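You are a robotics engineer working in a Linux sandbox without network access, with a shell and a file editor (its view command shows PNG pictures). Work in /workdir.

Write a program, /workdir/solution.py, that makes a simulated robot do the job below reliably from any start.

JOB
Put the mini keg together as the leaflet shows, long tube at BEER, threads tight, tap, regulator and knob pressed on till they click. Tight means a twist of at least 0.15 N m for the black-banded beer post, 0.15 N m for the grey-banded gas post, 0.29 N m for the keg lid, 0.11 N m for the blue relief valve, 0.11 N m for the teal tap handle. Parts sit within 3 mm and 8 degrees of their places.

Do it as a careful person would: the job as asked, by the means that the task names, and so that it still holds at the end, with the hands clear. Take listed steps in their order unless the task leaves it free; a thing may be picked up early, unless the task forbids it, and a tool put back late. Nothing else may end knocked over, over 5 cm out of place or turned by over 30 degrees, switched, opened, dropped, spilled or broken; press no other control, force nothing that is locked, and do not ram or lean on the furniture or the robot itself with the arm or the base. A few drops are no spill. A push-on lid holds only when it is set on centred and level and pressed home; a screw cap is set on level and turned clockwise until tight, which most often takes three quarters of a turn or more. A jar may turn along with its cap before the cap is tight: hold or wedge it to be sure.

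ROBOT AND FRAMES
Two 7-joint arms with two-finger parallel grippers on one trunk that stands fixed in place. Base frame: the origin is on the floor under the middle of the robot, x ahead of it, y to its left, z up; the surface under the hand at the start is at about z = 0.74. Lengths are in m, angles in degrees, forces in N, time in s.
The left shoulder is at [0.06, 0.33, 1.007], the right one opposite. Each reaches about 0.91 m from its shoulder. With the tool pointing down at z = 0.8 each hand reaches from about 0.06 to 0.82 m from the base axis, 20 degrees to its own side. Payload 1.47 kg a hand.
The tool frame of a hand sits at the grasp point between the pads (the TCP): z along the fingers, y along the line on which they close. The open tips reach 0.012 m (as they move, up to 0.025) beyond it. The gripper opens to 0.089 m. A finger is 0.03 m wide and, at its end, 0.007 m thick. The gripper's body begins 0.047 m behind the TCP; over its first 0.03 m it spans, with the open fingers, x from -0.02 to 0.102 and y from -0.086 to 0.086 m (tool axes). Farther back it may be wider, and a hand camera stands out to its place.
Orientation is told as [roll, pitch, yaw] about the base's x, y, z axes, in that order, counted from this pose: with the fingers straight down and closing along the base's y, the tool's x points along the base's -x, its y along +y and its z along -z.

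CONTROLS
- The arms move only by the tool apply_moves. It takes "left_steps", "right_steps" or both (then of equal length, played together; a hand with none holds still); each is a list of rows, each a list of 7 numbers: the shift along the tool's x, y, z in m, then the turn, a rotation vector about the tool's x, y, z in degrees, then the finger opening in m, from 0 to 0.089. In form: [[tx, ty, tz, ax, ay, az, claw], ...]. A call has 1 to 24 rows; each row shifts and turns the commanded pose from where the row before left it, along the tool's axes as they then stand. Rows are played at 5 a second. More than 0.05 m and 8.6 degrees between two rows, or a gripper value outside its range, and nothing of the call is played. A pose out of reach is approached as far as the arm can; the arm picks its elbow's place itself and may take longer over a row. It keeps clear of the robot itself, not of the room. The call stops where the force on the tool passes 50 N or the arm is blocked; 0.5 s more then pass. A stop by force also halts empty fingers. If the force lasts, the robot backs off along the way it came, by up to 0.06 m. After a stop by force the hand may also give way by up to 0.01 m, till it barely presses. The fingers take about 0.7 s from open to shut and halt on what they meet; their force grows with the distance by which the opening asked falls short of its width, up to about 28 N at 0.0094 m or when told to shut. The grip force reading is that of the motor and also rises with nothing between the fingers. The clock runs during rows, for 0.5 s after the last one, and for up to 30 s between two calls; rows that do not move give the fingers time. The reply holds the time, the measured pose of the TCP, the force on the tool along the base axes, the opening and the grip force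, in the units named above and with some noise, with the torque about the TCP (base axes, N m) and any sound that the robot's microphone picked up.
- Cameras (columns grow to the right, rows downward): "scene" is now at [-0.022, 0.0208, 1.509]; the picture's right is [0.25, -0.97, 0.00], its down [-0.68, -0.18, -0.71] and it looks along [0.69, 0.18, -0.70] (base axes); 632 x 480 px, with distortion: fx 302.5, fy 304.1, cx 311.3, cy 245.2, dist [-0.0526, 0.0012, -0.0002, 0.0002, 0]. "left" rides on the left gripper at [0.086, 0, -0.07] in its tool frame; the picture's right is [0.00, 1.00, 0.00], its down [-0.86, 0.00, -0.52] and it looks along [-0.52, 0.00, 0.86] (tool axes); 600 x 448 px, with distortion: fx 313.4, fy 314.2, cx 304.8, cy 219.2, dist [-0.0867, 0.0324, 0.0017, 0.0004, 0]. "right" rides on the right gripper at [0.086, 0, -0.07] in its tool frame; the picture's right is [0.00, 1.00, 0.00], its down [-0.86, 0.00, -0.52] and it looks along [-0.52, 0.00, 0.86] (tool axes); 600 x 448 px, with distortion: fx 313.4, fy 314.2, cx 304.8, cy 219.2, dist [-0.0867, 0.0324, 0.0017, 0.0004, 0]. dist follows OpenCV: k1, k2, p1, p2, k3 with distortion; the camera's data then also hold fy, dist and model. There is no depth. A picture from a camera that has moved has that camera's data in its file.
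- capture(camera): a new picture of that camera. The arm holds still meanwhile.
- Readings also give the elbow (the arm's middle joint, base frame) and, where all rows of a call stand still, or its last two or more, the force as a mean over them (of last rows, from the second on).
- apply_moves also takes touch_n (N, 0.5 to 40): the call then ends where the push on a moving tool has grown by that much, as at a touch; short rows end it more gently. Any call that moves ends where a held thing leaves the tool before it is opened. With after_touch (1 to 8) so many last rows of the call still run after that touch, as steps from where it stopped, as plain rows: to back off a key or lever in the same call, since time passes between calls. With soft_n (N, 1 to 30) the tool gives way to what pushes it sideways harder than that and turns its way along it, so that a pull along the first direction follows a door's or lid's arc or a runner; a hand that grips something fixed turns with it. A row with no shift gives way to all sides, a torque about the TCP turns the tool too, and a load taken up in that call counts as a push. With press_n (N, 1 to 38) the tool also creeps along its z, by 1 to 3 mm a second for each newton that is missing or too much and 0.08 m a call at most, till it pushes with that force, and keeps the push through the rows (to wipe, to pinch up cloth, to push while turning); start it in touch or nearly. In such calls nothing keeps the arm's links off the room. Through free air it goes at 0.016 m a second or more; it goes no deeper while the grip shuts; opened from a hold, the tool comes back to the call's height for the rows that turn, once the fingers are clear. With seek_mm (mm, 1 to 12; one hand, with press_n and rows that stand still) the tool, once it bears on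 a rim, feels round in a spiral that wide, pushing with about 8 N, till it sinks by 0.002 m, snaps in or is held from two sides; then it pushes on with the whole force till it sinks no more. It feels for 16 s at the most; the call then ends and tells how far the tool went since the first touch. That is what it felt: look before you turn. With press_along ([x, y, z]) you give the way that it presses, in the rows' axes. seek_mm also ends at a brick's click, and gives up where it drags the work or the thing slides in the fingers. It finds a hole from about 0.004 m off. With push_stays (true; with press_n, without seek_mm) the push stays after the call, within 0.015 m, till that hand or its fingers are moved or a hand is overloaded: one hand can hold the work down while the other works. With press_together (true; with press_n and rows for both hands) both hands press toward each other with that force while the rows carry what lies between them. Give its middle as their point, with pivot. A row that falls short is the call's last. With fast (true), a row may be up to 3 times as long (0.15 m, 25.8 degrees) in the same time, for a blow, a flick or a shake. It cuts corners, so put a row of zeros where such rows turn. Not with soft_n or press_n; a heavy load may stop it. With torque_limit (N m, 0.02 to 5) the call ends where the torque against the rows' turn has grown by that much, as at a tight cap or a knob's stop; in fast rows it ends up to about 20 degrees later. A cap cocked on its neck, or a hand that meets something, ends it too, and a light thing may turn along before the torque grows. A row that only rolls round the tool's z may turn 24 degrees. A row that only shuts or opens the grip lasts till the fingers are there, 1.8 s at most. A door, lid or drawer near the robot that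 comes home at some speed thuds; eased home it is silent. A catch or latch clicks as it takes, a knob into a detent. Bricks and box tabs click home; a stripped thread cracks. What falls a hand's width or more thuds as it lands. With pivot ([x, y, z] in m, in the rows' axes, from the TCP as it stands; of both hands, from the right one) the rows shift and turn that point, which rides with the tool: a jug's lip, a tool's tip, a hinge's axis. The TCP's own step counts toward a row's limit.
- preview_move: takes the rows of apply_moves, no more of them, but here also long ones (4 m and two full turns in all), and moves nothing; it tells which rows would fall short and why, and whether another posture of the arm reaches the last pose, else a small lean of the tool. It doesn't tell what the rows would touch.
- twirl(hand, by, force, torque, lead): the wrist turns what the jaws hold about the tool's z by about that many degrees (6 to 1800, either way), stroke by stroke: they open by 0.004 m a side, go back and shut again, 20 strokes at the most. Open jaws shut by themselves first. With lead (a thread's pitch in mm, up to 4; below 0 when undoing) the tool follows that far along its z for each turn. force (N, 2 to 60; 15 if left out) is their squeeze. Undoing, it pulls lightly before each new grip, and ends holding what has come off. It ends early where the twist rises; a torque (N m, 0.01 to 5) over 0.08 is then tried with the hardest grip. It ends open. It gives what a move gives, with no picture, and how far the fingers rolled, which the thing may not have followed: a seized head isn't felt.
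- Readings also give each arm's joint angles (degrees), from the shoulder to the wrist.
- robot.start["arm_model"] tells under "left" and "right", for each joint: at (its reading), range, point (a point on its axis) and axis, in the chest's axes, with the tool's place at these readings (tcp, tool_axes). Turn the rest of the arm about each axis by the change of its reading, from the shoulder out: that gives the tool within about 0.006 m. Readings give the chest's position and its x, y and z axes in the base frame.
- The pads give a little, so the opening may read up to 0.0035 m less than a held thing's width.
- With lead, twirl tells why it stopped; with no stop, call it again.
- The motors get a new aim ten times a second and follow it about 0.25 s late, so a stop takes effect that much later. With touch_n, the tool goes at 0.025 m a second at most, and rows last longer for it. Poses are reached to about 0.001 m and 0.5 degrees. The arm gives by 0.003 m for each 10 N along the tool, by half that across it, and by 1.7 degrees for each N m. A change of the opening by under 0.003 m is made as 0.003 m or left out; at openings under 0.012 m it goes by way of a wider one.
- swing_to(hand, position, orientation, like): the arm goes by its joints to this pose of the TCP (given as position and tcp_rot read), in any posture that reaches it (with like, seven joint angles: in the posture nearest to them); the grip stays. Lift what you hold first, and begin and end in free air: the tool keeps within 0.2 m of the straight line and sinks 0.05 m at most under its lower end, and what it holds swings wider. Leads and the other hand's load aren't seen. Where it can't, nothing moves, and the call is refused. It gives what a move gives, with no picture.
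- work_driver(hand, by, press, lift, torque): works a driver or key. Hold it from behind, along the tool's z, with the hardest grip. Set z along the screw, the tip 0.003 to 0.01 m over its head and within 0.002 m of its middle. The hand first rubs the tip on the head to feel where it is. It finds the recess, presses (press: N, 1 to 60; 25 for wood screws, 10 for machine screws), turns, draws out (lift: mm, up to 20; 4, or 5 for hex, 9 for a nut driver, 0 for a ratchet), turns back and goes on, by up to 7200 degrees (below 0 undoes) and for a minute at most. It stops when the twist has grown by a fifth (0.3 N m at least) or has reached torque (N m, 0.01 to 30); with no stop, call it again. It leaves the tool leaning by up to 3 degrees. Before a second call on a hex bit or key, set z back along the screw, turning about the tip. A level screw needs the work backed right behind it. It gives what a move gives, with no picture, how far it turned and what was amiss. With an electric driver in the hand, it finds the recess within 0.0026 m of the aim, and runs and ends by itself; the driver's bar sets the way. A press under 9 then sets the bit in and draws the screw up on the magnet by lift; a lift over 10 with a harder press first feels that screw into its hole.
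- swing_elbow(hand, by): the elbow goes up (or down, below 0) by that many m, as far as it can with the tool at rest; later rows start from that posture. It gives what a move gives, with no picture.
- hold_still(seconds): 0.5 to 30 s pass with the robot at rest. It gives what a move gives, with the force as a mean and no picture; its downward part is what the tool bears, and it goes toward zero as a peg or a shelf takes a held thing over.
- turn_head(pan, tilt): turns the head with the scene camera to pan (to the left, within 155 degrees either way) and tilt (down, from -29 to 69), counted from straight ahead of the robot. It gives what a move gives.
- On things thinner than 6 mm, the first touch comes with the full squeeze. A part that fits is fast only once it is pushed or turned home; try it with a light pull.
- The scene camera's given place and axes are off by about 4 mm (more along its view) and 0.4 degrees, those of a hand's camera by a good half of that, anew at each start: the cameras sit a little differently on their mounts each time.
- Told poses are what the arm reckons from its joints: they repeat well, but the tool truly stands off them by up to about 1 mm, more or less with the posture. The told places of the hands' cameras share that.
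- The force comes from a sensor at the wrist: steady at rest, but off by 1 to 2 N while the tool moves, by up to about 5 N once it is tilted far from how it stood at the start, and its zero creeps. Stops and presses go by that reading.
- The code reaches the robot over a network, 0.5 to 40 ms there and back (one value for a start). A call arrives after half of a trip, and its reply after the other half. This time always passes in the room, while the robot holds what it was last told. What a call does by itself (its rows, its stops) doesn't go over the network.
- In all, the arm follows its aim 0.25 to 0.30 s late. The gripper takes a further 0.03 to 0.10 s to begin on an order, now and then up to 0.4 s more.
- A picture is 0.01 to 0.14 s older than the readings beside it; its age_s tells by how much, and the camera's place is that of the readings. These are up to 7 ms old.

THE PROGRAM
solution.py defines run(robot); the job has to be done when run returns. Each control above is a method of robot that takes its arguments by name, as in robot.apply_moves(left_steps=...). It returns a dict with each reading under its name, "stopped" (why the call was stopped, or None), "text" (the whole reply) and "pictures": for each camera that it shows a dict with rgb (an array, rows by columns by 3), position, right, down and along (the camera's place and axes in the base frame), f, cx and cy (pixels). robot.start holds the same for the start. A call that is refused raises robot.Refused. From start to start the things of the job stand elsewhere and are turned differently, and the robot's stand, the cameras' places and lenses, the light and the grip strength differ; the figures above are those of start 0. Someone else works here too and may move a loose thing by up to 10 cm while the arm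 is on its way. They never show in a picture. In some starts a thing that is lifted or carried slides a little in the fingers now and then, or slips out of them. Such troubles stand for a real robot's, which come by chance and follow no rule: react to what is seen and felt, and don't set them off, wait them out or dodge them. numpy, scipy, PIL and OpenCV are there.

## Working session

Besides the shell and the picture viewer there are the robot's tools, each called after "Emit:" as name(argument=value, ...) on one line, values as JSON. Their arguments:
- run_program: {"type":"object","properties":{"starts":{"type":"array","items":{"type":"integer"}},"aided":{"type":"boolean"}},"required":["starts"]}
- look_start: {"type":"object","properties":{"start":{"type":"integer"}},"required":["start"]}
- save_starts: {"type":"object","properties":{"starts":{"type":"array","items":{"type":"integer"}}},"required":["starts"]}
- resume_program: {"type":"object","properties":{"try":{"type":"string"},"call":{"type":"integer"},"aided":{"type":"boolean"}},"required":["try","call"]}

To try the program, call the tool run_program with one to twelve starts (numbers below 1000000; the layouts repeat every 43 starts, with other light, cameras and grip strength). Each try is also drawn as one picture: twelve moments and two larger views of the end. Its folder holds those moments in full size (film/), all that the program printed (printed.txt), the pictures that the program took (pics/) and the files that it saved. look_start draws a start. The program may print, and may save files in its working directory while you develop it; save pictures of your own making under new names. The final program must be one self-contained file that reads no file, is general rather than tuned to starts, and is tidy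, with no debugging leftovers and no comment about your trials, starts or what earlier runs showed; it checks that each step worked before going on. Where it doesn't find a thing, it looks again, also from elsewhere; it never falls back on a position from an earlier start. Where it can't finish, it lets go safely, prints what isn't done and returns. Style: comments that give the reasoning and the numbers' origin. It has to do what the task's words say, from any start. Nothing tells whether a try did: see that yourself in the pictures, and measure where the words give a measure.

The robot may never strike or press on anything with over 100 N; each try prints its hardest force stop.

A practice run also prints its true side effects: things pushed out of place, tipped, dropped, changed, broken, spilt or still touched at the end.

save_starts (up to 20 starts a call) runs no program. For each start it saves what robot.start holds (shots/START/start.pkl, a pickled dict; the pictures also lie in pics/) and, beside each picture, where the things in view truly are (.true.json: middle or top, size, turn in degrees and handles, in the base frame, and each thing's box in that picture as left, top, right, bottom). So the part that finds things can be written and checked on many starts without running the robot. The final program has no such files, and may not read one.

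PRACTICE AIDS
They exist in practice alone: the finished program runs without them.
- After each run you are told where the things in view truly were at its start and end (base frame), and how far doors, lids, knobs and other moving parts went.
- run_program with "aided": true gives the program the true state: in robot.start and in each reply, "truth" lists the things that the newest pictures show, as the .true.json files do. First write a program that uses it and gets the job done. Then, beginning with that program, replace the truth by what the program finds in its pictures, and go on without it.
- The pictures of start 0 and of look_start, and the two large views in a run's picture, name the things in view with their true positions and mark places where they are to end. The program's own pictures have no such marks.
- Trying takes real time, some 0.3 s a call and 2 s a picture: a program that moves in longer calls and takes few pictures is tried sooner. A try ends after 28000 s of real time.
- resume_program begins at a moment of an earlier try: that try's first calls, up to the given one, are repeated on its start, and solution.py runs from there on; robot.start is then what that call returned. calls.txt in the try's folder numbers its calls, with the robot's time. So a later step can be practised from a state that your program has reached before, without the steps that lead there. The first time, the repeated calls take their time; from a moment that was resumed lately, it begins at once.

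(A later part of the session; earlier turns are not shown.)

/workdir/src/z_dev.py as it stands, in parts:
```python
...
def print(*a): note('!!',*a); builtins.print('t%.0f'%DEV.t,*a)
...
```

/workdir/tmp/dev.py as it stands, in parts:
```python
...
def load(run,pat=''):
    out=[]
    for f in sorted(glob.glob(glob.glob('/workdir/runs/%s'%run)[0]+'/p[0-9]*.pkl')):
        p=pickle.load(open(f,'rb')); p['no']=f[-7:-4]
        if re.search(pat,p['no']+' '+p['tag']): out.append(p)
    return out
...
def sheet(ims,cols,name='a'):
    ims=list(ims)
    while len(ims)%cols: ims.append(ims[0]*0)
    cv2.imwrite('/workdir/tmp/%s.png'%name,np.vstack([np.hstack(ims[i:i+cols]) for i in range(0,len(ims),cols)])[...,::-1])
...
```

Emit:
run_program(starts=[20,22,23,24], aided=true)

```text
start 20: the program ran to its end; ended at 1276 s after 724 calls; force stops 0; side effects: none; picture: runs/034_start20/film.png
truly, at the start (base frame, m): long dip tube middle [0.598, 0.288, 0.82], turned -110.0 degrees; poppet middle [0.566, 0.197, 0.772], turned -110.0 degrees; short dip tube middle [0.698, 0.295, 0.759], turned 3.0 degrees; poppet middle [0.549, 0.152, 0.772], turned -110.0 degrees; lid gasket middle [0.706, 0.364, 0.743], turned 162.0 degrees; black-banded beer post middle [0.418, 0.177, 0.76], turned 86.0 degrees; black beer tap middle [0.704, -0.192, 0.772], turned -149.0 degrees; grey-banded gas post middle [0.412, -0.043, 0.76], turned -34.0 degrees; grey gas regulator middle [0.695, -0.308, 0.772], turned 47.0 degrees; keg lid middle [0.578, -0.389, 0.749], turned -63.0 degrees; blue relief valve middle [0.621, -0.269, 0.75], turned -35.0 degrees; teal tap handle middle [0.363, -0.212, 0.767], turned -120.0 degrees; yellow pressure knob middle [0.44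, -0.238, 0.747], turned -122.0 degrees; mini keg middle [0.55, 0.0, 0.843], turned -90.0 degrees; tube stand middle [0.574, 0.22, 0.754], turned -110.0 degrees; valve rest middle [0.52, -0.27, 0.745], turned -90.0 degrees
truly, at the end (base frame, m): lid gasket middle [0.567, 0.0, 0.903], turned 4.0 degrees; black-banded beer post middle [0.565, -0.068, 0.92], turned 11.0 degrees; black beer tap middle [0.803, -0.198, 0.75], turned 21.0 degrees; grey-banded gas post middle [0.569, 0.068, 0.92], turned -95.0 degrees; grey gas regulator middle [0.565, 0.067, 0.958], turned -87.0 degrees; keg lid middle [0.567, 0.0, 0.915], turned -3.0 degrees; blue relief valve middle [0.567, 0.0, 0.929], turned -64.0 degrees; teal tap handle middle [0.363, -0.212, 0.767], turned -120.0 degrees; yellow pressure knob middle [0.569, 0.068, 0.986], turned 145.0 degrees; blue hose plug middle [0.361, 0.598, 0.748], turned 0.0 degrees; knurled bonnet middle [0.41, -0.6, 0.75], turned 90.0 degrees; blue hose plug middle [0.429, 0.598, 0.748], turned 0.0 degrees; blue gas hose middle [0.395, 0.509, 0.744]; worn washer middle [0.41, -0.5, 0.744], turned -90.0 degrees; red hose plug middle [0.476, 0.598, 0.748], turned 0.0 degrees; new washer middle [0.51, -0.5, 0.756], turned -90.0 degrees
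t183 DROP gas post [ 0.43 -0.03  1.  ]
t183 gas post: dropped
t208 LYING gas post [0.434, -0.062, 0.752] 90 found
t208 no plan gas post [-0.126 -0.043  0.754]
t346 OK gas post 178s
t364 DROP beer post [0.47 0.08 1.  ]
t364 beer post: dropped
t393 LYING beer post [0.389, 0.035, 0.752] 90 found
t498 OK beer post 152s
t513 DROP gasket [0.72 0.38 0.94]
t513 gasket: dropped
t542 LYING gasket [0.752, 0.437, 0.743] 180 MISSED
t575 OK gasket 77s
t592 DROP lid [ 0.57 -0.31  1.  ]
t592 lid: dropped
t708 OK lid 134s
t721 DROP valve [ 0.57 -0.09  1.01]
t721 valve: dropped
t746 LYING valve [0.571, -0.24, 0.751] 90 MISSED
t758 BAD CONFIRM valve
t856 OK valve 147s
t870 DROP tap [ 0.71 -0.2   0.86]
t870 tap: dropped
t896 LYING tap [0.803, -0.198, 0.75] 99 MISSED
t919 LYING tap [0.803, -0.198, 0.75] 99 MISSED
t928 tap: it was not found
t963 LYING tap [0.803, -0.198, 0.75] 99 MISSED
t988 LYING tap [0.803, -0.198, 0.75] 99 MISSED
t998 tap: it was not found
t1034 LYING tap [0.803, -0.198, 0.75] 99 MISSED
t1059 LYING tap [0.803, -0.198, 0.75] 99 MISSED
t1069 tap: it was not found
t1082 FAILED tap dev stop
t1099 DROP regulator [ 0.67 -0.23  1.03]
t1099 regulator: dropped
t1130 LYING regulator [0.509, -0.191, 0.754] 93 found
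t1169 BAD CONFIRM regulator
t1196 OK regulator 110s
t1196 SKIP handle
t1212 DROP knob [ 0.44 -0.24  0.96]
t1212 knob: dropped
t1271 OK knob 75s
real 1391 cpu 199

start 22: the program ran to its end; ended at 1356 s after 766 calls; force stops 0; side effects: mk gas head was dropped, not set down; mk beer head was dropped, not set down; mk lid was dropped, not set down; picture: runs/034_start22/film.png
truly, at the start (base frame, m): long dip tube middle [0.649, 0.346, 0.82], turned -96.0 degrees; poppet middle [0.639, 0.25, 0.772], turned -96.0 degrees; short dip tube middle [0.518, 0.177, 0.759], turned -155.0 degrees; poppet middle [0.634, 0.203, 0.772], turned -96.0 degrees; lid gasket middle [0.454, 0.25, 0.743], turned -76.0 degrees; black-banded beer post middle [0.624, -0.091, 0.76], turned 123.0 degrees; black beer tap middle [0.596, -0.153, 0.772], turned 81.0 degrees; grey-banded gas post middle [0.485, 0.338, 0.76], turned -14.0 degrees; grey gas regulator middle [0.588, -0.312, 0.772], turned -113.0 degrees; keg lid middle [0.387, -0.132, 0.749], turned 60.0 degrees; blue relief valve middle [0.418, -0.297, 0.75], turned -79.0 degrees; teal tap handle middle [0.356, 0.007, 0.767], turned 50.0 degrees; yellow pressure knob middle [0.589, -0.216, 0.747], turned 89.0 degrees; valve rest middle [0.52, -0.22, 0.745], turned -90.0 degrees; mini keg middle [0.55, 0.05, 0.843], turned -90.0 degrees; worn washer middle [0.41, -0.45, 0.744], turned -90.0 degrees
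truly, at the end (base frame, m): lid gasket middle [0.551, 0.05, 0.903], turned -81.0 degrees; black-banded beer post middle [0.552, -0.018, 0.92], turned 17.0 degrees; black beer tap middle [0.536, -0.017, 0.959], turned -95.0 degrees; grey-banded gas post middle [0.551, 0.118, 0.92], turned 13.0 degrees; grey gas regulator middle [0.359, -0.122, 0.754], turned -4.0 degrees; keg lid middle [0.551, 0.05, 0.915], turned 57.0 degrees; blue relief valve middle [0.551, 0.05, 0.929], turned -67.0 degrees; teal tap handle middle [0.552, -0.018, 1.006], turned 115.0 degrees; yellow pressure knob middle [0.589, -0.216, 0.747], turned 89.0 degrees; knurled bonnet middle [0.41, -0.55, 0.75], turned 90.0 degrees; blue hose plug middle [0.361, 0.649, 0.748], turned 0.0 degrees; blue gas hose middle [0.395, 0.559, 0.744]; blue hose plug middle [0.429, 0.649, 0.748], turned 0.0 degrees; red hose plug middle [0.476, 0.649, 0.748], turned 0.0 degrees; worn washer middle [0.41, -0.45, 0.744], turned -90.0 degrees; red gas hose middle [0.51, 0.559, 0.744]
t213 DROP gas post [0.5  0.3  1.01]
t213 gas post: dropped
t320 OK gas post 120s
t337 DROP beer post [ 0.61 -0.08  1.  ]
t337 beer post: dropped
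t404 beer post: the beer post slipped out
t408 NOT HOME beer post [-0.1  0.3  4. ] 0
t460 OK beer post 139s
t473 DROP gasket [0.46 0.27 0.8 ]
t473 gasket: dropped
t533 OK gasket 74s
t547 DROP lid [ 0.4  -0.12  1.  ]
t547 lid: dropped
t659 OK lid 126s
t671 DROP valve [ 0.42 -0.3   1.01]
t671 valve: dropped
t696 LYING valve [0.425, -0.279, 0.751] 90 MISSED
t709 BAD CONFIRM valve
t814 OK valve 156s
t831 DROP tap [ 0.58 -0.15  0.98]
t831 tap: dropped
t856 LYING tap [0.494, -0.184, 0.75] 99 found
t899 BAD CONFIRM tap
t928 OK tap 113s
t945 DROP regulator [ 0.59 -0.31  1.07]
t945 regulator: dropped
t971 LYING regulator [0.785, -0.363, 0.76] 74 MISSED
t1037 LYING regulator [0.378, -0.109, 0.76] 73 MISSED
t1060 LYING regulator [0.378, -0.109, 0.76] 73 MISSED
t1073 regulator: it is no longer where it was
t1103 LYING regulator [0.378, -0.109, 0.76] 73 MISSED
t1128 LYING regulator [0.378, -0.109, 0.76] 73 MISSED
t1146 regulator: the fingers shut to 28 mm
t1152 FAILED regulator dev stop
t1165 DROP handle [0.36 0.01 0.9 ]
t1165 handle: dropped
t1190 LYING handle [0.377, 0.009, 0.752] 87 found
t1220 handle: it is no longer where it was
t1248 LYING handle [0.404, -0.058, 0.752] 87 found
t1350 OK handle 194s
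t1350 SKIP knob
real 1483 cpu 213

start 23: the program ran to its end; ended at 1350 s after 765 calls; force stops 0; side effects: none; picture: runs/034_start23/film.png
truly, at the start (base frame, m): long dip tube middle [0.663, 0.305, 0.82], turned -98.0 degrees; poppet middle [0.649, 0.21, 0.772], turned -98.0 degrees; short dip tube middle [0.581, 0.266, 0.759], turned 104.0 degrees; poppet middle [0.642, 0.163, 0.772], turned -98.0 degrees; lid gasket middle [0.434, 0.25, 0.743], turned 103.0 degrees; black-banded beer post middle [0.568, 0.343, 0.76], turned 88.0 degrees; black beer tap middle [0.601, -0.261, 0.772], turned -113.0 degrees; grey-banded gas post middle [0.36, 0.156, 0.76], turned 74.0 degrees; grey gas regulator middle [0.512, -0.397, 0.772], turned 175.0 degrees; keg lid middle [0.454, -0.191, 0.749], turned -33.0 degrees; blue relief valve middle [0.458, -0.294, 0.75], turned 88.0 degrees; teal tap handle middle [0.415, -0.034, 0.767], turned 0.0 degrees; yellow pressure knob middle [0.368, -0.236, 0.747], turned -93.0 degrees; mini keg middle [0.55, 0.0, 0.843], turned -90.0 degrees; valve rest middle [0.52, -0.27, 0.745], turned -90.0 degrees; tube stand middle [0.652, 0.234, 0.754], turned -98.0 degrees
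truly, at the end (base frame, m): lid gasket middle [0.549, 0.0, 0.903], turned 52.0 degrees; black-banded beer post middle [0.55, -0.068, 0.92], turned 96.0 degrees; black beer tap middle [0.495, -0.023, 0.91], turned 173.0 degrees; grey-banded gas post middle [0.549, 0.068, 0.92], turned 131.0 degrees; grey gas regulator middle [0.544, 0.068, 0.958], turned -86.0 degrees; keg lid middle [0.549, 0.0, 0.915], turned -89.0 degrees; blue relief valve middle [0.549, 0.0, 0.929], turned 127.0 degrees; teal tap handle middle [0.415, -0.034, 0.767], turned 0.0 degrees; yellow pressure knob middle [0.549, 0.068, 0.986], turned -138.0 degrees; blue hose plug middle [0.361, 0.599, 0.748], turned 0.0 degrees; knurled bonnet middle [0.41, -0.6, 0.75], turned 90.0 degrees; blue hose plug middle [0.429, 0.599, 0.748], turned 0.0 degrees; blue gas hose middle [0.395, 0.509, 0.744]; worn washer middle [0.41, -0.5, 0.744], turned -90.0 degrees; red hose plug middle [0.476, 0.599, 0.748], turned 0.0 degrees; new washer middle [0.51, -0.5, 0.756], turned -90.0 degrees
t228 DROP gas post [0.43 0.12 1.  ]
t228 gas post: dropped
t334 OK gas post 118s
t350 DROP beer post [0.57 0.34 0.93]
t350 beer post: dropped
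t450 OK beer post 117s
t462 DROP gasket [0.48 0.18 1.  ]
t462 gasket: dropped
t489 LYING gasket [0.579, 0.227, 0.743] 180 MISSED
t536 NOT HOME gasket [-2.1 -1.1  0. ] 180
t536 OK gasket 85s
t545 lid: it is no longer where it was
t590 DROP lid [ 0.44 -0.14  1.  ]
t590 lid: dropped
t693 OK lid 157s
t704 DROP valve [ 0.46 -0.29  0.87]
t704 valve: dropped
t802 OK valve 110s
t817 DROP tap [ 0.53 -0.07  1.01]
t817 tap: dropped
t854 LYING tap [0.495, -0.024, 0.91] 99 MISSED
t878 LYING tap [0.495, -0.024, 0.91] 99 MISSED
t920 tap: the fingers met something on the way down
t960 LYING tap [0.495, -0.024, 0.91] 99 MISSED
t985 LYING tap [0.495, -0.024, 0.91] 99 MISSED
t1027 tap: the fingers met something on the way down
t1068 LYING tap [0.495, -0.024, 0.91] 99 MISSED
t1095 LYING tap [0.495, -0.024, 0.91] 99 MISSED
t1135 tap: the fingers met something on the way down
t1149 FAILED tap dev stop
t1166 DROP regulator [ 0.51 -0.4   1.04]
t1166 regulator: dropped
t1254 OK regulator 100s
t1254 SKIP handle
t1265 DROP knob [ 0.37 -0.24  0.88]
t1265 knob: dropped
t1344 OK knob 91s
real 1502 cpu 265

start 24: the program ran to its end; ended at 1887 s after 1052 calls; force stops 0; side effects: mk gas head was dropped, not set down; mk beer head was dropped, not set down; mk lid was dropped, not set down; picture: runs/034_start24/film.png
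truly, at the start (base frame, m): long dip tube middle [0.652, 0.298, 0.82], turned -93.0 degrees; poppet middle [0.647, 0.202, 0.772], turned -93.0 degrees; short dip tube middle [0.531, 0.19, 0.759], turned -111.0 degrees; poppet middle [0.644, 0.154, 0.772], turned -93.0 degrees; lid gasket middle [0.454, 0.166, 0.743], turned -53.0 degrees; black-banded beer post middle [0.56, 0.138, 0.76], turned 87.0 degrees; black beer tap middle [0.655, -0.139, 0.772], turned 79.0 degrees; grey-banded gas post middle [0.492, 0.319, 0.76], turned 15.0 degrees; grey gas regulator middle [0.688, -0.289, 0.772], turned 78.0 degrees; keg lid middle [0.389, 0.056, 0.749], turned -109.0 degrees; blue relief valve middle [0.379, -0.309, 0.75], turned 131.0 degrees; teal tap handle middle [0.625, -0.317, 0.767], turned -102.0 degrees; yellow pressure knob middle [0.343, -0.21, 0.747], turned 82.0 degrees; mini keg middle [0.55, 0.0, 0.843], turned -90.0 degrees; valve rest middle [0.52, -0.27, 0.745], turned -90.0 degrees; tube stand middle [0.648, 0.226, 0.754], turned -93.0 degrees
truly, at the end (base frame, m): lid gasket middle [0.548, 0.028, 0.903], turned -42.0 degrees; black-banded beer post middle [0.542, -0.039, 0.92], turned 105.0 degrees; black beer tap middle [0.726, -0.246, 0.75], turned -141.0 degrees; grey-banded gas post middle [0.555, 0.096, 0.92], turned -19.0 degrees; grey gas regulator middle [0.551, 0.097, 0.958], turned -94.0 degrees; keg lid middle [0.548, 0.029, 0.915], turned -71.0 degrees; blue relief valve middle [0.413, -0.206, 0.75], turned -150.0 degrees; teal tap handle middle [0.625, -0.317, 0.767], turned -102.0 degrees; yellow pressure knob middle [0.555, 0.096, 0.986], turned 32.0 degrees; blue hose plug middle [0.361, 0.599, 0.748], turned 0.0 degrees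; knurled bonnet middle [0.41, -0.6, 0.75], turned 90.0 degrees; blue hose plug middle [0.429, 0.599, 0.748], turned 0.0 degrees; blue gas hose middle [0.395, 0.509, 0.744]; worn washer middle [0.41, -0.5, 0.744], turned -90.0 degrees; red hose plug middle [0.476, 0.599, 0.748], turned 0.0 degrees; new washer middle [0.51, -0.5, 0.756], turned -90.0 degrees
dropped
t317 OK gas post 129s
t328 DROP beer post [0.56 0.14 0.81]
t328 beer post: dropped
t354 LYING beer post [0.521, 0.144, 0.752] 90 found
t405 LYING beer post [0.461, 0.301, 0.752] 90 found
t537 OK beer post 220s
t548 DROP gasket [0.49 0.13 1.  ]
t548 gasket: dropped
t623 OK gasket 86s
t642 DROP lid [0.45 0.02 1.  ]
t642 lid: dropped
t666 LYING lid [0.421, 0.027, 0.749] 180 MISSED
t815 OK lid 192s
t831 DROP valve [ 0.41 -0.25  1.  ]
t831 valve: dropped
t860 LYING valve [0.413, -0.206, 0.75] 180 MISSED
t873 no plan valve [-0.137 -0.207  0.761]
t892 no plan valve [-0.122 -0.233  0.761]
t915 no plan valve [-0.152 -0.2    0.761]
t937 no plan valve [-0.122 -0.23   0.761]
t960 no plan valve [-0.147 -0.19   0.761]
t982 no plan valve [-0.123 -0.229  0.761]
t1005 no plan valve [-0.145 -0.191  0.761]
t1026 valve: it could not be fetched
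t1052 LYING valve [0.413, -0.206, 0.75] 180 MISSED
t1064 no plan valve [-0.126 -0.225  0.761]
t1086 no plan valve [-0.145 -0.191  0.761]
t1107 no plan valve [-0.125 -0.229  0.761]
t1130 no plan valve [-0.146 -0.189  0.761]
t1152 no plan valve [-0.127 -0.223  0.761]
t1174 no plan valve [-0.152 -0.182  0.761]
t1196 no plan valve [-0.128 -0.222  0.761]
t1219 valve: it could not be fetched
t1246 LYING valve [0.413, -0.206, 0.75] 180 MISSED
t1259 no plan valve [-0.147 -0.189  0.761]
t1280 no plan valve [-0.126 -0.228  0.761]
t1302 no plan valve [-0.163 -0.191  0.761]
t1324 no plan valve [-0.134 -0.236  0.761]
t1346 no plan valve [-0.155 -0.202  0.761]
t1367 no plan valve [-0.136 -0.234  0.761]
t1389 no plan valve [-0.158 -0.197  0.761]
t1410 valve: it could not be fetched
t1416 FAILED valve dev stop
t1432 DROP tap [ 0.62 -0.12  1.01]
t1432 tap: dropped
t1458 LYING tap [0.691, -0.247, 0.769] 98 MISSED
t1458 MISSED regulator [ 0.136 -0.318  0.74 ]
t1473 tap: the fingers met something on the way down
t1500 LYING tap [0.691, -0.247, 0.768] 98 MISSED
t1518 tap: the tap slipped out
t1543 LYING tap [0.687, -0.242, 0.768] 98 MISSED
t1568 LYING tap [0.687, -0.242, 0.768] 98 MISSED
t1582 tap: it was not found
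t1594 FAILED tap dev stop
t1606 regulator: the fingers met something on the way down
t1654 DROP regulator [ 0.66 -0.29  1.1 ]
t1654 regulator: dropped
t1680 LYING regulator [0.666, -0.11, 0.754] 93 found
t1731 LYING regulator [0.465, -0.155, 0.754] 93 found
t1799 OK regulator 200s
t1799 SKIP handle
t1811 DROP knob [ 0.34 -0.21  0.94]
t1811 knob: dropped
t1836 LYING knob [0.357, -0.213, 0.754] 113 found
t1882 OK knob 83s
real 2117 cpu 313
```

```bash
cd /workdir && cat tmp/t68.py tmp/t42.py; grep -n "pic " runs/034_start20/log.txt | grep tap | awk '{printf "%s:%s ",$3,$4}'; echo; grep -n "pic " runs/034_start23/log.txt | grep tap | awk '{printf "%s:%s ",$3,$4}'; echo;  grep -n "pic " runs/034_start24/log.txt | grep tap | awk '{printf "%s:%s ",$3,$4}'; echo;  grep -n "pic " runs/034_start22/log.txt | grep regul | awk '{printf "%s:%s ",$3,$4}'
```

```text
exec(open('/workdir/tmp/dev.py').read())
ims=[]
for spec in sys.argv[2:]:
    run,nos=spec.split(':'); ps=load(run); C=cal(run,ps)
    for p in ps:
        if p['no'] in nos.split(','):
            v=hv(p,C); t=[t for t in p['truth'] if NAMES.get(t['name'])==sys.argv[1]]
            c=v.project(np.array(t[0]['centre'])) if t else np.array([300,250.]); d=np.linalg.norm(np.array(t[0]['centre'])-v.position) if t else 0.15
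            ims.append(overlay(v,[],c,(SHAPES[sys.argv[1]].radius+0.025)/d*314,size=300,label='%s %s %s'%(run[4:],p['no'],t and t[0]['tilt'])))
sheet(ims,5)
exec(open('/workdir/tmp/dev.py').read())
import os
from multiprocessing import Pool
def boxmid(q): return q.middle+(0 if q.nose is None else q.nose*{'tap':0.016,'regulator':0.0045}[q.kind])
class R: start=None
def sets(run,ps):
    hand=[p for p in ps if p['cam']!='scene']
    yield 'first',hand[:14]
    rest=hand[14:]; cur=[]
    for p in rest+[None]:
        if p and p['tag'].startswith('sweep'): cur.append(p)
        else:
            if len(cur)>=8: yield cur[0]['no'],cur[:8]
            if len(cur)>=16: yield cur[0]['no']+'+',cur[:16]
            cur=[]
def job_for(run,ps,C,S):
    j=Job.__new__(Job); j.room=Room([]); j.keg=j.room.keg; last=S[-1]
    k=keg_at(last); j.keg.tops=k.tops if run<'025' or run>='027' else Keg().tops; j.keg.place=C['keg'] if S[0]['no']<'005' else last['keg']
    j.room.leaflet.place=ps[15]['leaflet'] if 'leaflet' in ps[15] else np.array([2.,0,0]); j.steps=STEPS[len(STEPS)-last['todo']:] if run<'025' or run>='027' else list(STEPS); j.room.fence()
    return j
def one(run):
    ps=load(run); C=cal(run,ps); out=[]; rows=[]
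    for name,S in sets(run,ps):
        j=job_for(run,ps,C,S); vs=[hv(p,C) for p in S]; t0=time.time(); j.take_stock(vs); dt=time.time()-t0
        T={}
        for p in S:
            for t in p['truth']:
                if t['name'] in NAMES and NAMES[t['name']] in [s.kind for s in j.steps] and not(apart(np.array(t['centre']),j.keg.place)<0.1): T[(t['name'],tuple(np.round(t['centre'],2)))]=t
        T=list(T.values()); msg=[]
        def ok(q,t): return NAMES[t['name']]==q.kind and np.linalg.norm(boxmid(q)-t['centre'])<0.007 and abs(abs(q.lean)-t['tilt'])<25
        for t in T:
            kind=NAMES[t['name']]; m=[q for q in j.room.loose if ok(q,t)]; sc=max([s for s,q in j.found if ok(q,t)],default=0)
            dn=wrap(bearing(m[0].nose)-t['yaw']+90) if m and m[0].nose is not None and t['tilt']<5 else 0
            rival=max([(s,q.kind,round(q.lean)) for s,q in j.found if np.linalg.norm(q.middle-t['centre'])<0.03 and not ok(q,t)],default=(0,'',0))
            rows.append((kind,t['tilt']>8,True,sc,dn))
            if not m or abs(dn)>6 or t['tilt']>8: msg.append('  %s %s tilt %d rel %s score %.2f nose %.0f rival %.2f %s %d'%('ok' if m else 'MISSED',kind,t['tilt'],(np.array(t['centre'])-j.keg.site(0,0.74)).round(3),sc,dn,*rival))
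        for s,q in j.found:
            if not any(np.linalg.norm(q.middle-t['centre'])<0.04 for t in T):
                rows.append((q.kind,not q.upright,False,s,0))
                if q in j.room.loose or s>0.18: msg.append('  %s %s lean %d rel %s %.2f'%('FALSE' if q in j.room.loose else 'ghost',q.kind,q.lean,(q.middle-j.keg.site(0,0.74)).round(3),s))
        out.append('\n'.join(['%s %s %.0fs'%(run,name,dt)]+msg))
    return '\n'.join(out),rows
if __name__=='__main__':
    cv2.setNumThreads(1); rs=sum([runs(a) for a in sys.argv[1:]],[]); rows=[]
    with Pool(2) as P:
        for o,r in P.imap(one,rs): print(o,flush=True); rows+=r
    for k in SHAPES:
        for ly in (False,True):
            a=sorted(r[3] for r in rows if r[:3]==(k,ly,True)); b=sorted(r[3] for r in rows if r[:3]==(k,ly,False))
            if a or b: print('%-10s %s'%(k,'lying' if ly else 'up   '),'true',np.round(a[:3],2),'med %.2f'%(np.median(a) if a else 0),'false',np.round(b[-3:],2))
100:approach 101:view_keg 102:sweep 103:sweep 104:sweep 105:sweep 106:sweep 107:sweep 108:sweep 109:sweep 110:sweep 111:sweep 112:sweep 113:sweep 114:sweep 115:sweep 116:sweep 117:sweep 118:view_keg 119:view_keg 120:sweep 121:sweep 122:sweep 123:sweep 124:sweep 125:sweep 126:sweep 127:sweep 128:sweep 129:sweep 130:sweep 131:sweep 132:sweep 133:sweep 134:sweep 135:sweep 136:view_keg 137:view_keg 138:sweep 139:sweep 140:sweep 141:sweep 142:sweep 143:sweep 144:sweep 145:sweep 146:sweep 147:sweep 148:sweep 149:sweep 150:sweep 151:sweep 152:sweep 153:sweep 154:view_keg 155:view_keg 
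105:approach 106:view_keg 107:find_keg 108:view_keg 109:sweep 110:sweep 111:sweep 112:sweep 113:sweep 114:sweep 115:sweep 116:sweep 117:sweep 118:sweep 119:sweep 120:sweep 121:sweep 122:sweep 123:sweep 124:sweep 125:view_keg 126:find_keg 127:view_keg 128:approach 129:view_keg 130:find_keg 131:view_keg 132:sweep 133:sweep 134:sweep 135:sweep 136:sweep 137:sweep 138:sweep 139:sweep 140:sweep 141:sweep 142:sweep 143:sweep 144:sweep 145:sweep 146:sweep 147:sweep 148:view_keg 149:find_keg 150:view_keg 151:approach 152:view_keg 153:find_keg 154:view_keg 155:sweep 156:sweep 157:sweep 158:sweep 159:sweep 160:sweep 161:sweep 162:sweep 163:sweep 164:sweep 165:sweep 166:sweep 167:sweep 168:sweep 169:sweep 170:sweep 171:view_keg 172:find_keg 173:view_keg 174:approach 175:view_keg 176:find_keg 177:view_keg 
149:approach 150:view_keg 151:sweep 152:sweep 153:sweep 154:sweep 155:sweep 156:sweep 157:sweep 158:sweep 159:approach 160:view_keg 161:sweep 162:sweep 163:sweep 164:sweep 165:sweep 166:sweep 167:sweep 168:sweep 169:approach 170:view_keg 171:sweep 172:sweep 173:sweep 174:sweep 175:sweep 176:sweep 177:sweep 178:sweep 179:sweep 180:sweep 181:sweep 182:sweep 183:sweep 184:sweep 185:sweep 186:sweep 187:view_keg 188:view_keg 
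115:approach 116:view_keg 117:sweep 118:sweep 119:sweep 120:sweep 121:sweep 122:sweep 123:sweep 124:sweep 125:approach 126:approach 127:sweep 128:sweep 129:sweep 130:sweep 131:sweep 132:sweep 133:sweep 134:sweep 135:sweep 136:sweep 137:sweep 138:sweep 139:sweep 140:sweep 141:sweep 142:sweep 143:approach 144:view_keg 145:sweep 146:sweep 147:sweep 148:sweep 149:sweep 150:sweep 151:sweep 152:sweep 153:sweep 154:sweep 155:sweep 156:sweep 157:sweep 158:sweep 159:sweep 160:sweep 161:approach 162:view_keg 
```

```bash
cd /workdir && sed -i 's/(SHAPES\[sys.argv\[1\]\].radius+0.025)/(max(SHAPES[sys.argv[1]].radius,SHAPES[sys.argv[1]].height\/2)+0.025)/' tmp/t68.py && python3 tmp/t68.py tap 034_start20:102,103,104,110,111 034_start23:106,108,125,128,151 034_start24:151,152,159,169,171 && cp tmp/a.png tmp/b.png && python3 tmp/t68.py regulator 034_start22:117,118,125,126,128,129,130,143,161
```

```text
(no output)
```

View /workdir/tmp/b.png

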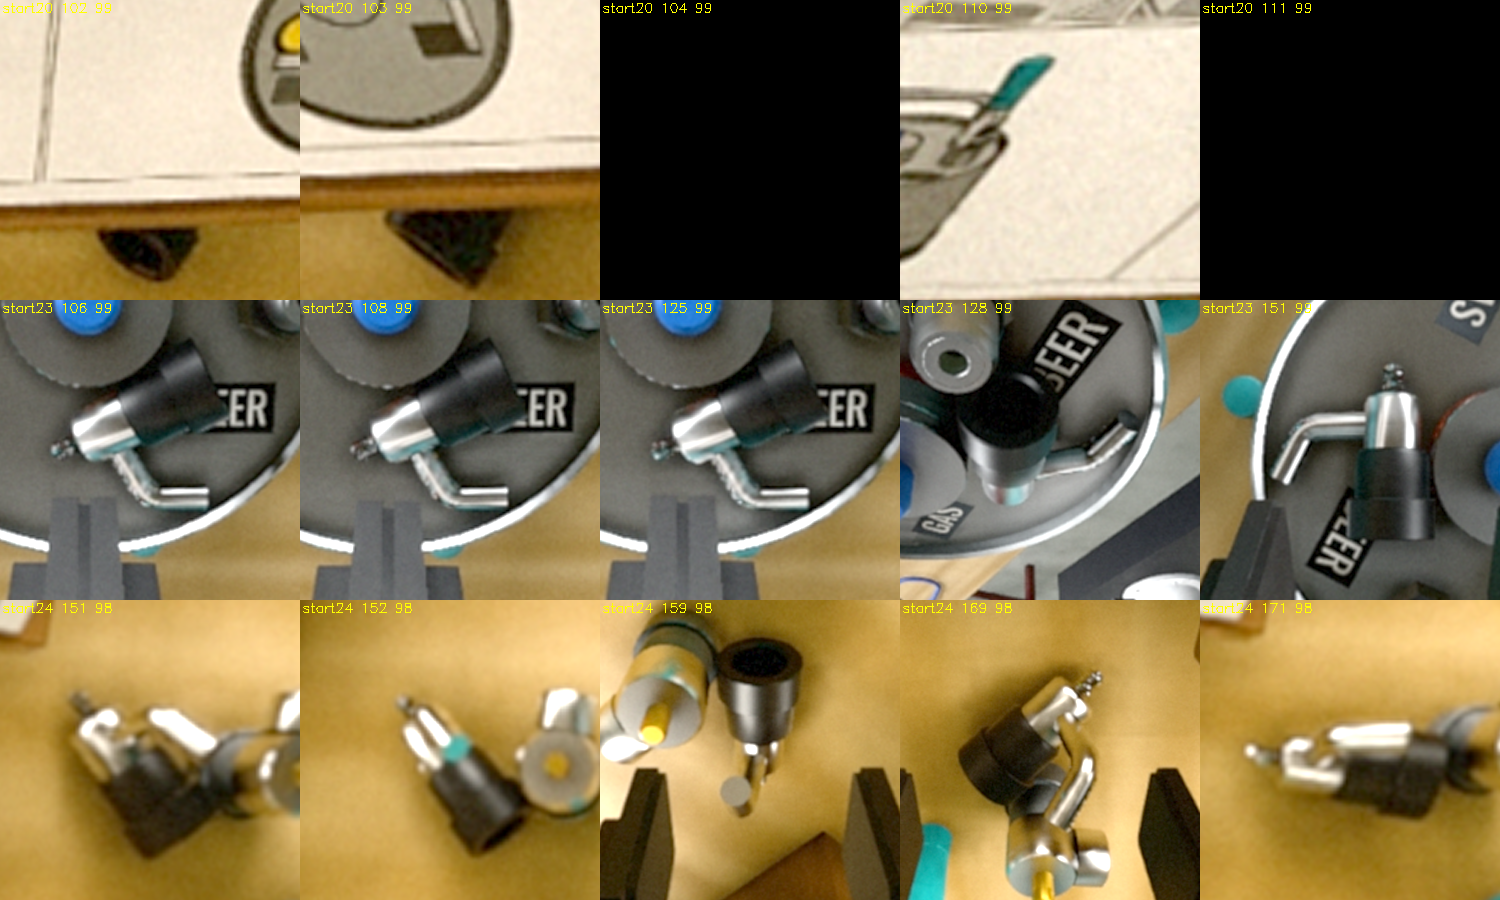

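View /workdir/tmp/a.png

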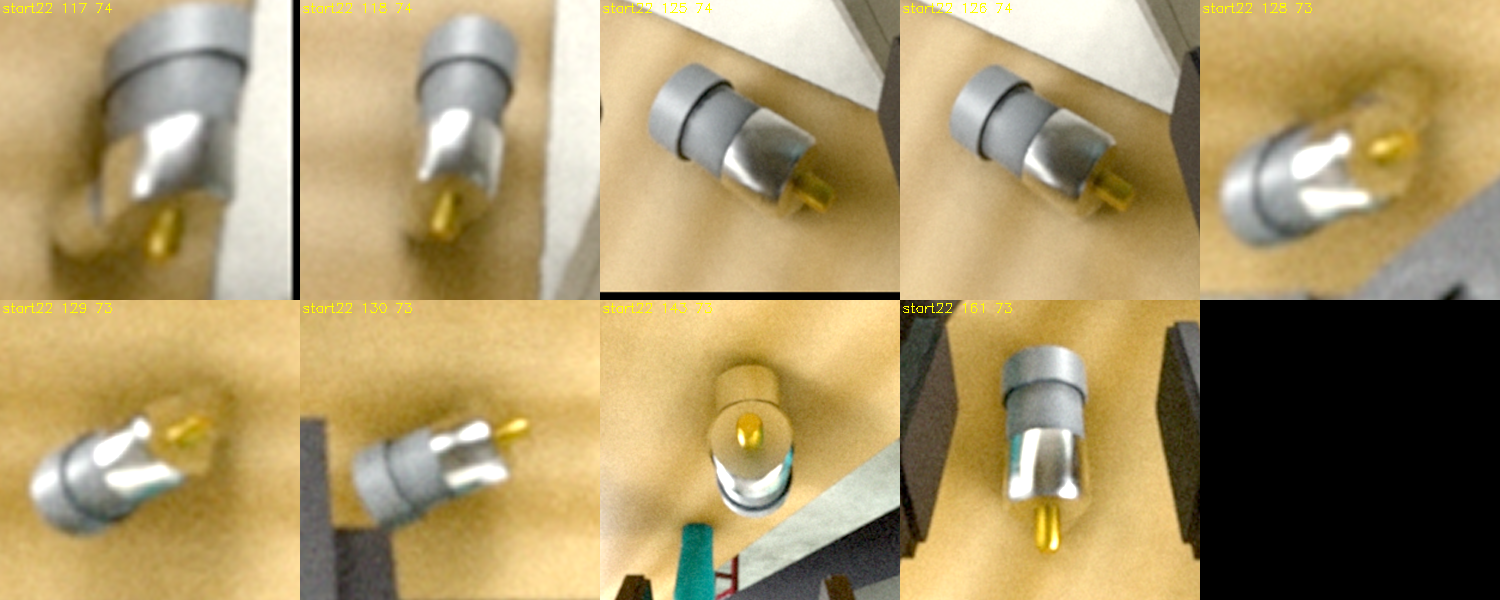

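```bash
cd /workdir && ls runs/034_start20/film | head -20; python3 - <<'EOF'
exec(open('/workdir/tmp/dev.py').read())
ps=load('034_start20'); ims=[]
for p in ps:
    if p['no'] in('001','103','105','113'):
        im=cv2.resize(p['rgb'],(750,560)); ims.append(im)
sheet(ims,2)
print(ps[110]['leaflet'],ps[110]['keg'])
EOF
```

```text
00_0s.png
01_35s.png
02_106s.png
03_155s.png
04_219s.png
05_302s.png
06_427s.png
07_596s.png
08_822s.png
09_961s.png
10_1126s.png
11_1276s.png
[ 0.7555 -0.0742  0.5   ] [ 0.5666  0.0004 -1.8089]
```

View /workdir/tmp/a.png

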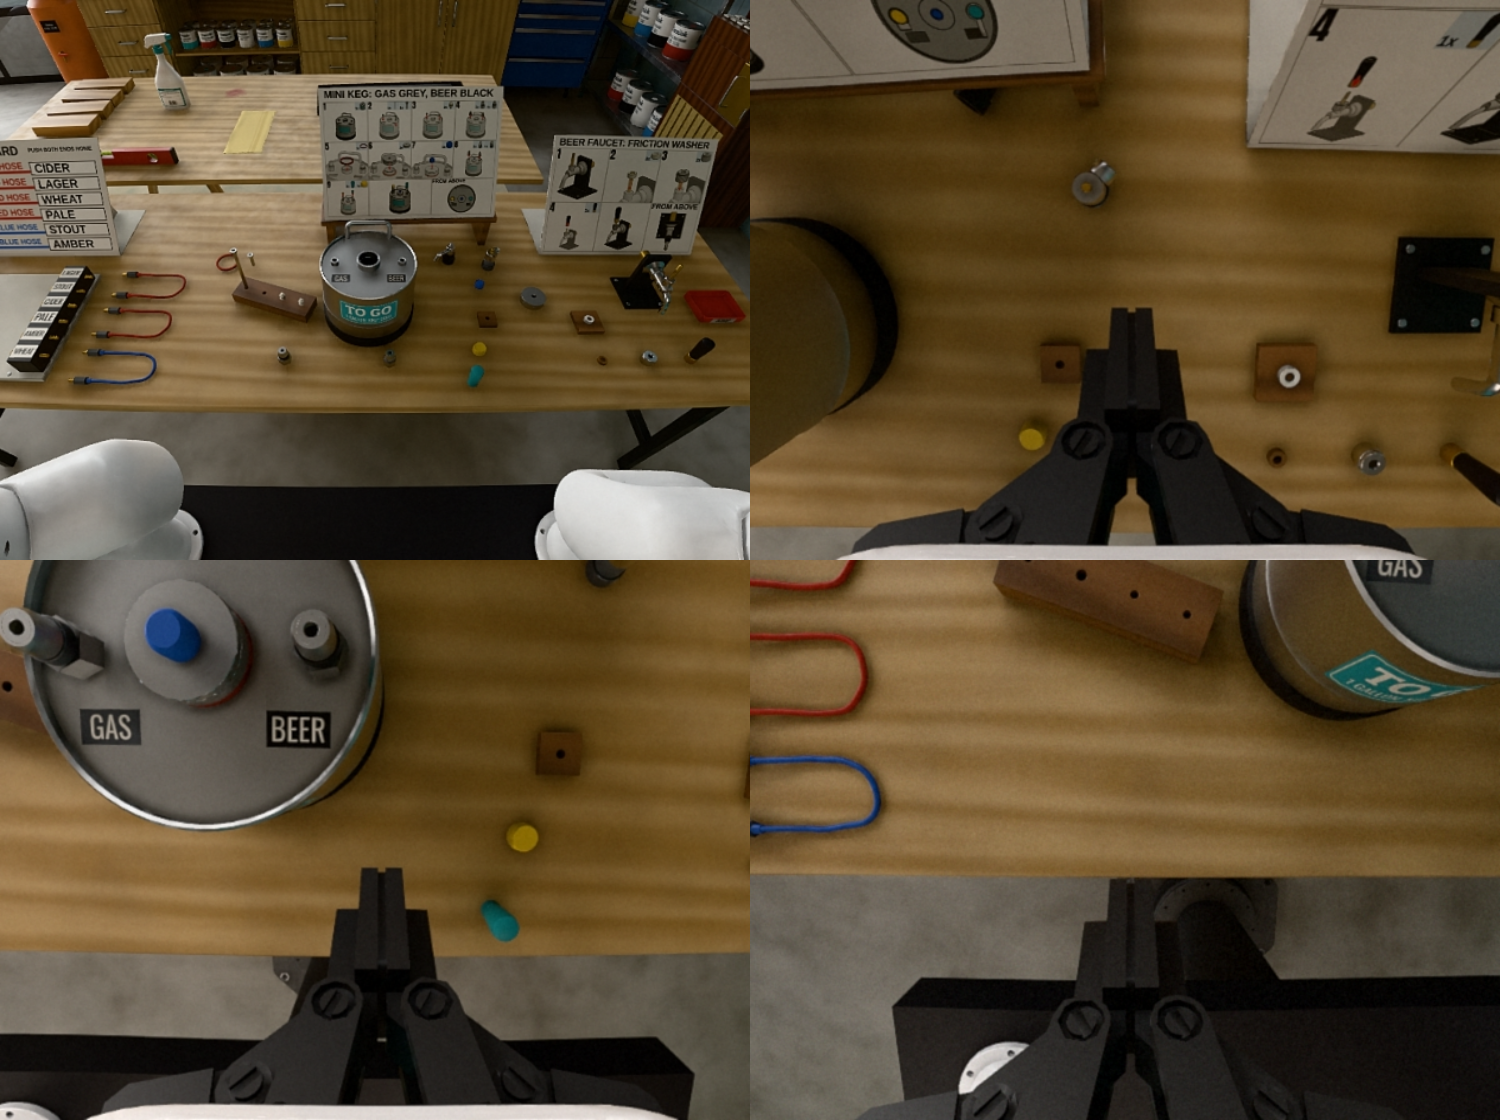

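View /workdir/runs/034_start20/film.png

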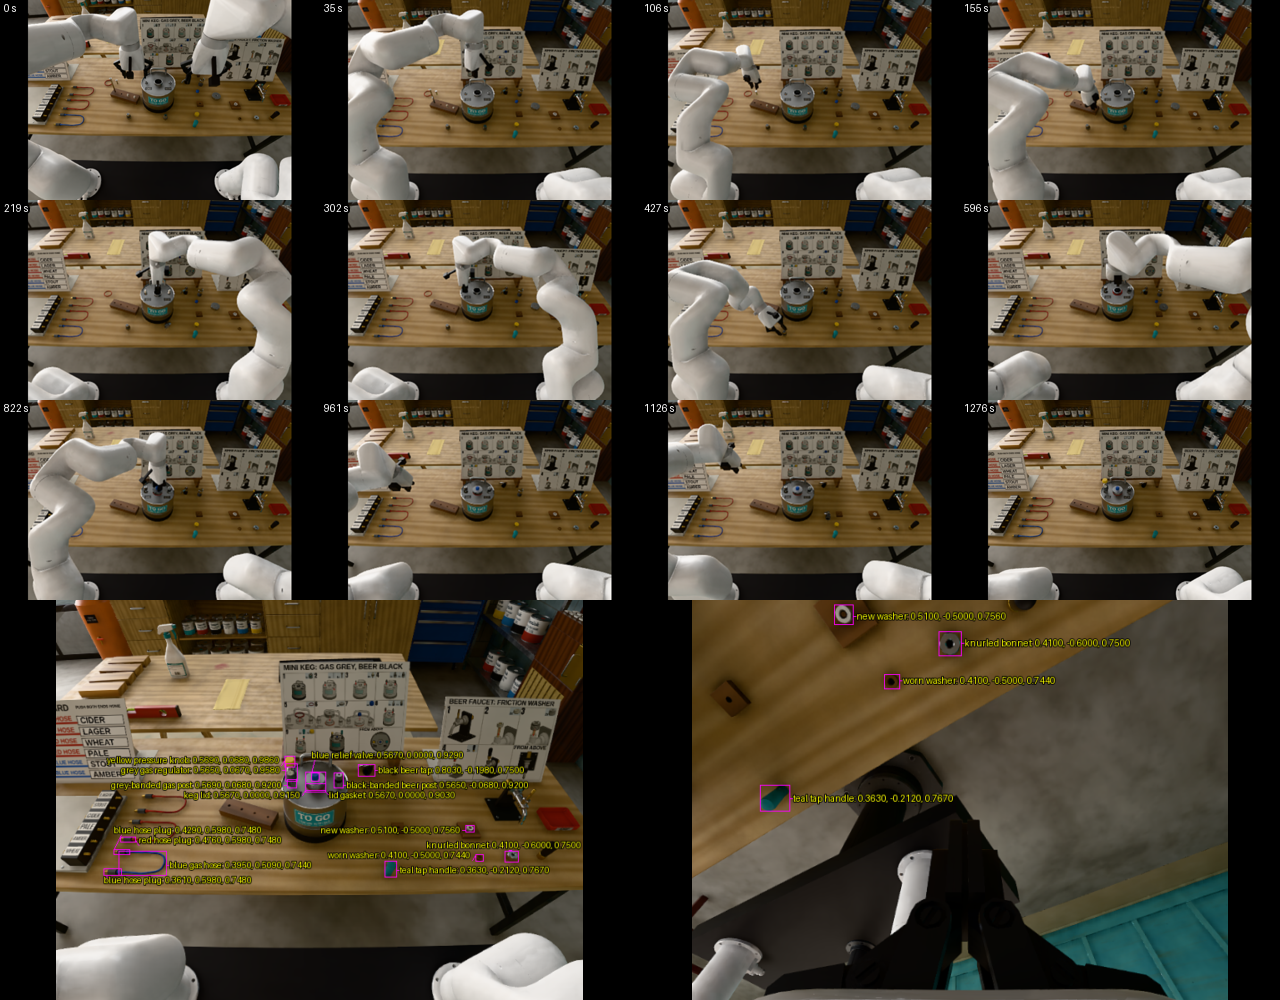

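```bash
cd /workdir && awk '/DROP tap/,/FAILED tap/' runs/034_start23/log.txt | grep -E "== plan|confirm|descend|!!|stock|keg \[" | cut -c1-330 | head -24; echo; awk '/DROP handle/,/OK handle/' runs/034_start22/log.txt | grep -E "== plan|confirm|descend|!!|put_down|lower|release|grasp" | cut -c1-220 | head -24;  echo; awk '/DROP beer/,/OK beer/' runs/034_start22/log.txt | grep -A14 -E "SET" | cut -c1-220 | head -24
```

```text
!! DROP tap [ 0.53 -0.07  1.01]
!! tap: dropped
      keg [0.5498 0.0009 0.5721] err [0.8 0.9] yaw -90.0
!! LYING tap [0.495, -0.024, 0.91] 99 MISSED
stock [('regulator', [0.51, -0.402, 0.74], 0), ('handle', [0.414, -0.034, 0.74], 0), ('knob', [0.368, -0.237, 0.74], 0)] keg [0.5498 0.0009 0.5721] leaflet [0.7272 0.0131 1.25  ]
!! LYING tap [0.495, -0.024, 0.91] 99 MISSED
stock [('regulator', [0.511, -0.401, 0.74], 0), ('handle', [0.414, -0.034, 0.74], 0), ('knob', [0.368, -0.236, 0.74], 0)] keg [0.5498 0.0009 0.5721] leaflet [0.7272 0.0131 1.25  ]
      keg [0.5495 0.0008 0.5721] err [0.5 0.8] yaw -90.0
== plan tap right cost 11.9 tilt -128 width 32 pick [  0.5239  -0.0436   0.9314 -62.2465 -30.    ] place [  0.4634  -0.1818   0.7714 -45.     -30.    ]
      confirm lying [0.5 0.9 1. ] heading -242 lean 98 173.0 99
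#516 t919.8 r descend n17 touch_=5.0 0.5254 -0.0438 0.9492 h-62.2 t-29.9 F-0.8,-2.0,1.0  g45.5/0 q3=119 q7=56 row 15: 
!! tap: the fingers met something on the way down
      keg [0.5499 0.001  0.5721] err [0.9 1. ] yaw -90.0
!! LYING tap [0.495, -0.024, 0.91] 99 MISSED
stock [('regulator', [0.51, -0.403, 0.74], 0), ('handle', [0.414, -0.034, 0.74], 0), ('knob', [0.368, -0.237, 0.74], 0)] keg [0.5499 0.001  0.5721] leaflet [0.7272 0.0131 1.25  ]
!! LYING tap [0.495, -0.024, 0.91] 99 MISSED
stock [('regulator', [0.51, -0.402, 0.74], 0), ('handle', [0.414, -0.034, 0.74], 0), ('knob', [0.368, -0.237, 0.74], 0)] keg [0.5499 0.001  0.5721] leaflet [0.7272 0.0131 1.25  ]
      keg [0.5498 0.0006 0.4521] err [0.8 0.6] yaw -90.0
== plan tap right cost 12.8 tilt 128 width 32 pick [   0.5246   -0.0431    0.9314 -241.4084   30.    ] place [   0.4634   -0.1818    0.7714 -225.       30.    ]
      confirm lying [0.2 0.7 1. ] heading -242 lean 98 173.0 99
#576 t1026.7 r descend n17 touch_=5.0 0.5246 -0.0446 0.9483 h117.7 t29.8 F-1.4,-2.1,1.3  g45.5/0 q3=40 q7=-102 row 15: 
!! tap: the fingers met something on the way down
      keg [0.5499 0.0005 0.4521] err [0.9 0.5] yaw -90.0
!! LYING tap [0.495, -0.024, 0.91] 99 MISSED

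!! DROP handle [0.36 0.01 0.9 ]
!! handle: dropped
!! LYING handle [0.377, 0.009, 0.752] 87 found
== plan handle left cost 7.2 tilt -87 width 25 pick [  0.3755   0.0094   0.7671 172.0251   0.    ] place [  0.38    -0.0696   0.7671 315.       0.    ]
      confirm lying [0.  0.9 0.1] heading -8 lean 87 79.0 87
#685 t1199.8 l descend n14 touch_=5.0 0.3773 0.0103 0.7671 h172.0 t0.0 F0.2,0.1,0.9  g38.8/0 q3=12 q7=-138 
#686 t1200.9 l grasp n1  0.3773 0.0103 0.7672 h172.0 t0.0 F0.2,0.3,1.0  g24.8/28 q3=12 q7=-138 
#690 t1209.2 l lower n18 touch_=2.5 0.3803 -0.0691 0.7983 h-45.1 t-0.0 F0.0,0.9,1.9  g24.8/28 q3=2 q7=6 row 2: 
#691 t1210.1 l release n1  0.3803 -0.0691 0.7983 h-45.1 t-0.0 F0.1,0.2,0.8  g35.4/0 q3=2 q7=6 
== plan handle right cost 7.2 tilt 62 width 25 pick [  0.3744  -0.0633   0.7711 134.8843 -25.    ] place [  0.3931  -0.0827   0.7769 135.      62.    ]
!! handle: it is no longer where it was
!! LYING handle [0.404, -0.058, 0.752] 87 found
== plan handle left cost 8.0 tilt 62 width 25 pick [  0.3942  -0.0546   0.7711 169.6786 -25.    ] place [  0.38    -0.211    0.7769 270.      62.    ]
      confirm lying [0.5 0.4 0.1] heading 168 lean 87 -100.0 87
#720 t1257.0 l descend n14 touch_=5.0 0.3973 -0.0561 0.7722 h168.0 t-25.1 F-0.1,0.4,0.4  g38.8/0 q3=11 q7=-82 
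#721 t1258.1 l grasp n1  0.3972 -0.0561 0.7722 h167.5 t-25.1 F0.0,0.3,0.4  g24.8/28 q3=11 q7=-83 
#724 t1268.6 l lower n18 touch_=2.5 0.3806 -0.2118 0.7760 h-89.9 t62.2 F0.3,0.3,1.0  g24.8/29 q3=81 q7=-136 row 18: 
#725 t1269.5 l release n1  0.3806 -0.2118 0.7760 h-89.9 t62.2 F0.1,0.3,0.4  g35.4/0 q3=81 q7=-136 
== plan handle right cost 1.2 tilt -10 width 26 pick [  0.3807  -0.2315   0.7931  37.5    -10.    ] place [  0.5495  -0.018    1.0386 112.5    -10.    ]
      confirm err [-0.4 -1.   0. ] nose None moved 1.0
#732 t1286.2 r descend n11 touch_=5.0 0.3804 -0.2335 0.7928 h37.4 t-9.9 F-0.2,0.0,0.4  g40.1/0 q3=-7 q7=-15 
#733 t1287.1 r grasp n1  0.3804 -0.2335 0.7929 h37.4 t-9.9 F0.0,0.3,0.8  g25.5/28 q3=-7 q7=-15 
#738 t1296.6 r lower n8 touch_=7.0 0.5507 -0.0183 1.0354 h112.7 t-9.9 F-0.9,-1.5,2.5  g25.5/28 q3=1 q7=-75 
#743 t1306.2 r release n1  0.5507 -0.0187 1.0342 h-127.6 t-9.8 F-0.1,-0.2,0.5  g36.0/0 q3=-30 q7=152 

      SET True aim err [0.  0.8] foot z 0.9048
#228 t399.4 r catch_thread n1  0.5485 -0.0160 0.9440 h134.9 t-20.2 F-0.8,-2.2,0.8  g27.2/17 q3=22 q7=-80 
#229 t401.5 r stroke n8 torque=0.07,fast=1.0 0.5533 -0.0150 0.9444 h42.2 t-19.4 F2.7,1.5,1.1 T0.08,-0.07,0.01 g24.1/6 q3=10 q7=-6 
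#230 t403.5 r pull n9 touch_=5.0 0.5526 -0.0157 0.9523 h42.4 t-19.6 F-0.1,-0.8,0.8  g22.1/0 q3=10 q7=-6 row 9: the held thing left the tool
!! beer post: the beer post slipped out
#231 t404.4 r let_go n1  0.5527 -0.0156 0.9524 h42.5 t-19.7 F-0.2,-0.1,0.6  g34.0/0 q3=10 q7=-6 
#232 t405.6 r rise n3  0.5522 -0.0154 0.9922 h42.4 t-19.6 F0.1,0.5,0.8  g34.0/0 q3=10 q7=-7 
#233 t407.7 r fly n8 fast=1.0 0.4893 0.0507 1.0352 h0.3 t20.2 F0.4,0.3,0.4  g0.0/23 q3=9 q7=55 
#234   pic 053 view_keg beer post
      keg [ 0.5505  0.0497 -0.3821] err [ 0.5 -0.3] yaw -90.0
      TRUE [-0.1  0.3  4. ] tilt 0 yaw -107.0
!! NOT HOME beer post [-0.1  0.3  4. ] 0
      CHECK beer post [ 0.  -1.5  3. ] [ 0.35  0.92  0.35 23.08]
#235 t413.2 r fly n15 fast=1.0 0.5501 -0.0204 0.9832 h-167.8 t0.0 F0.2,0.2,0.5  g38.8/0 q3=24 q7=-154 
#236   pic 054 approach beer post
```

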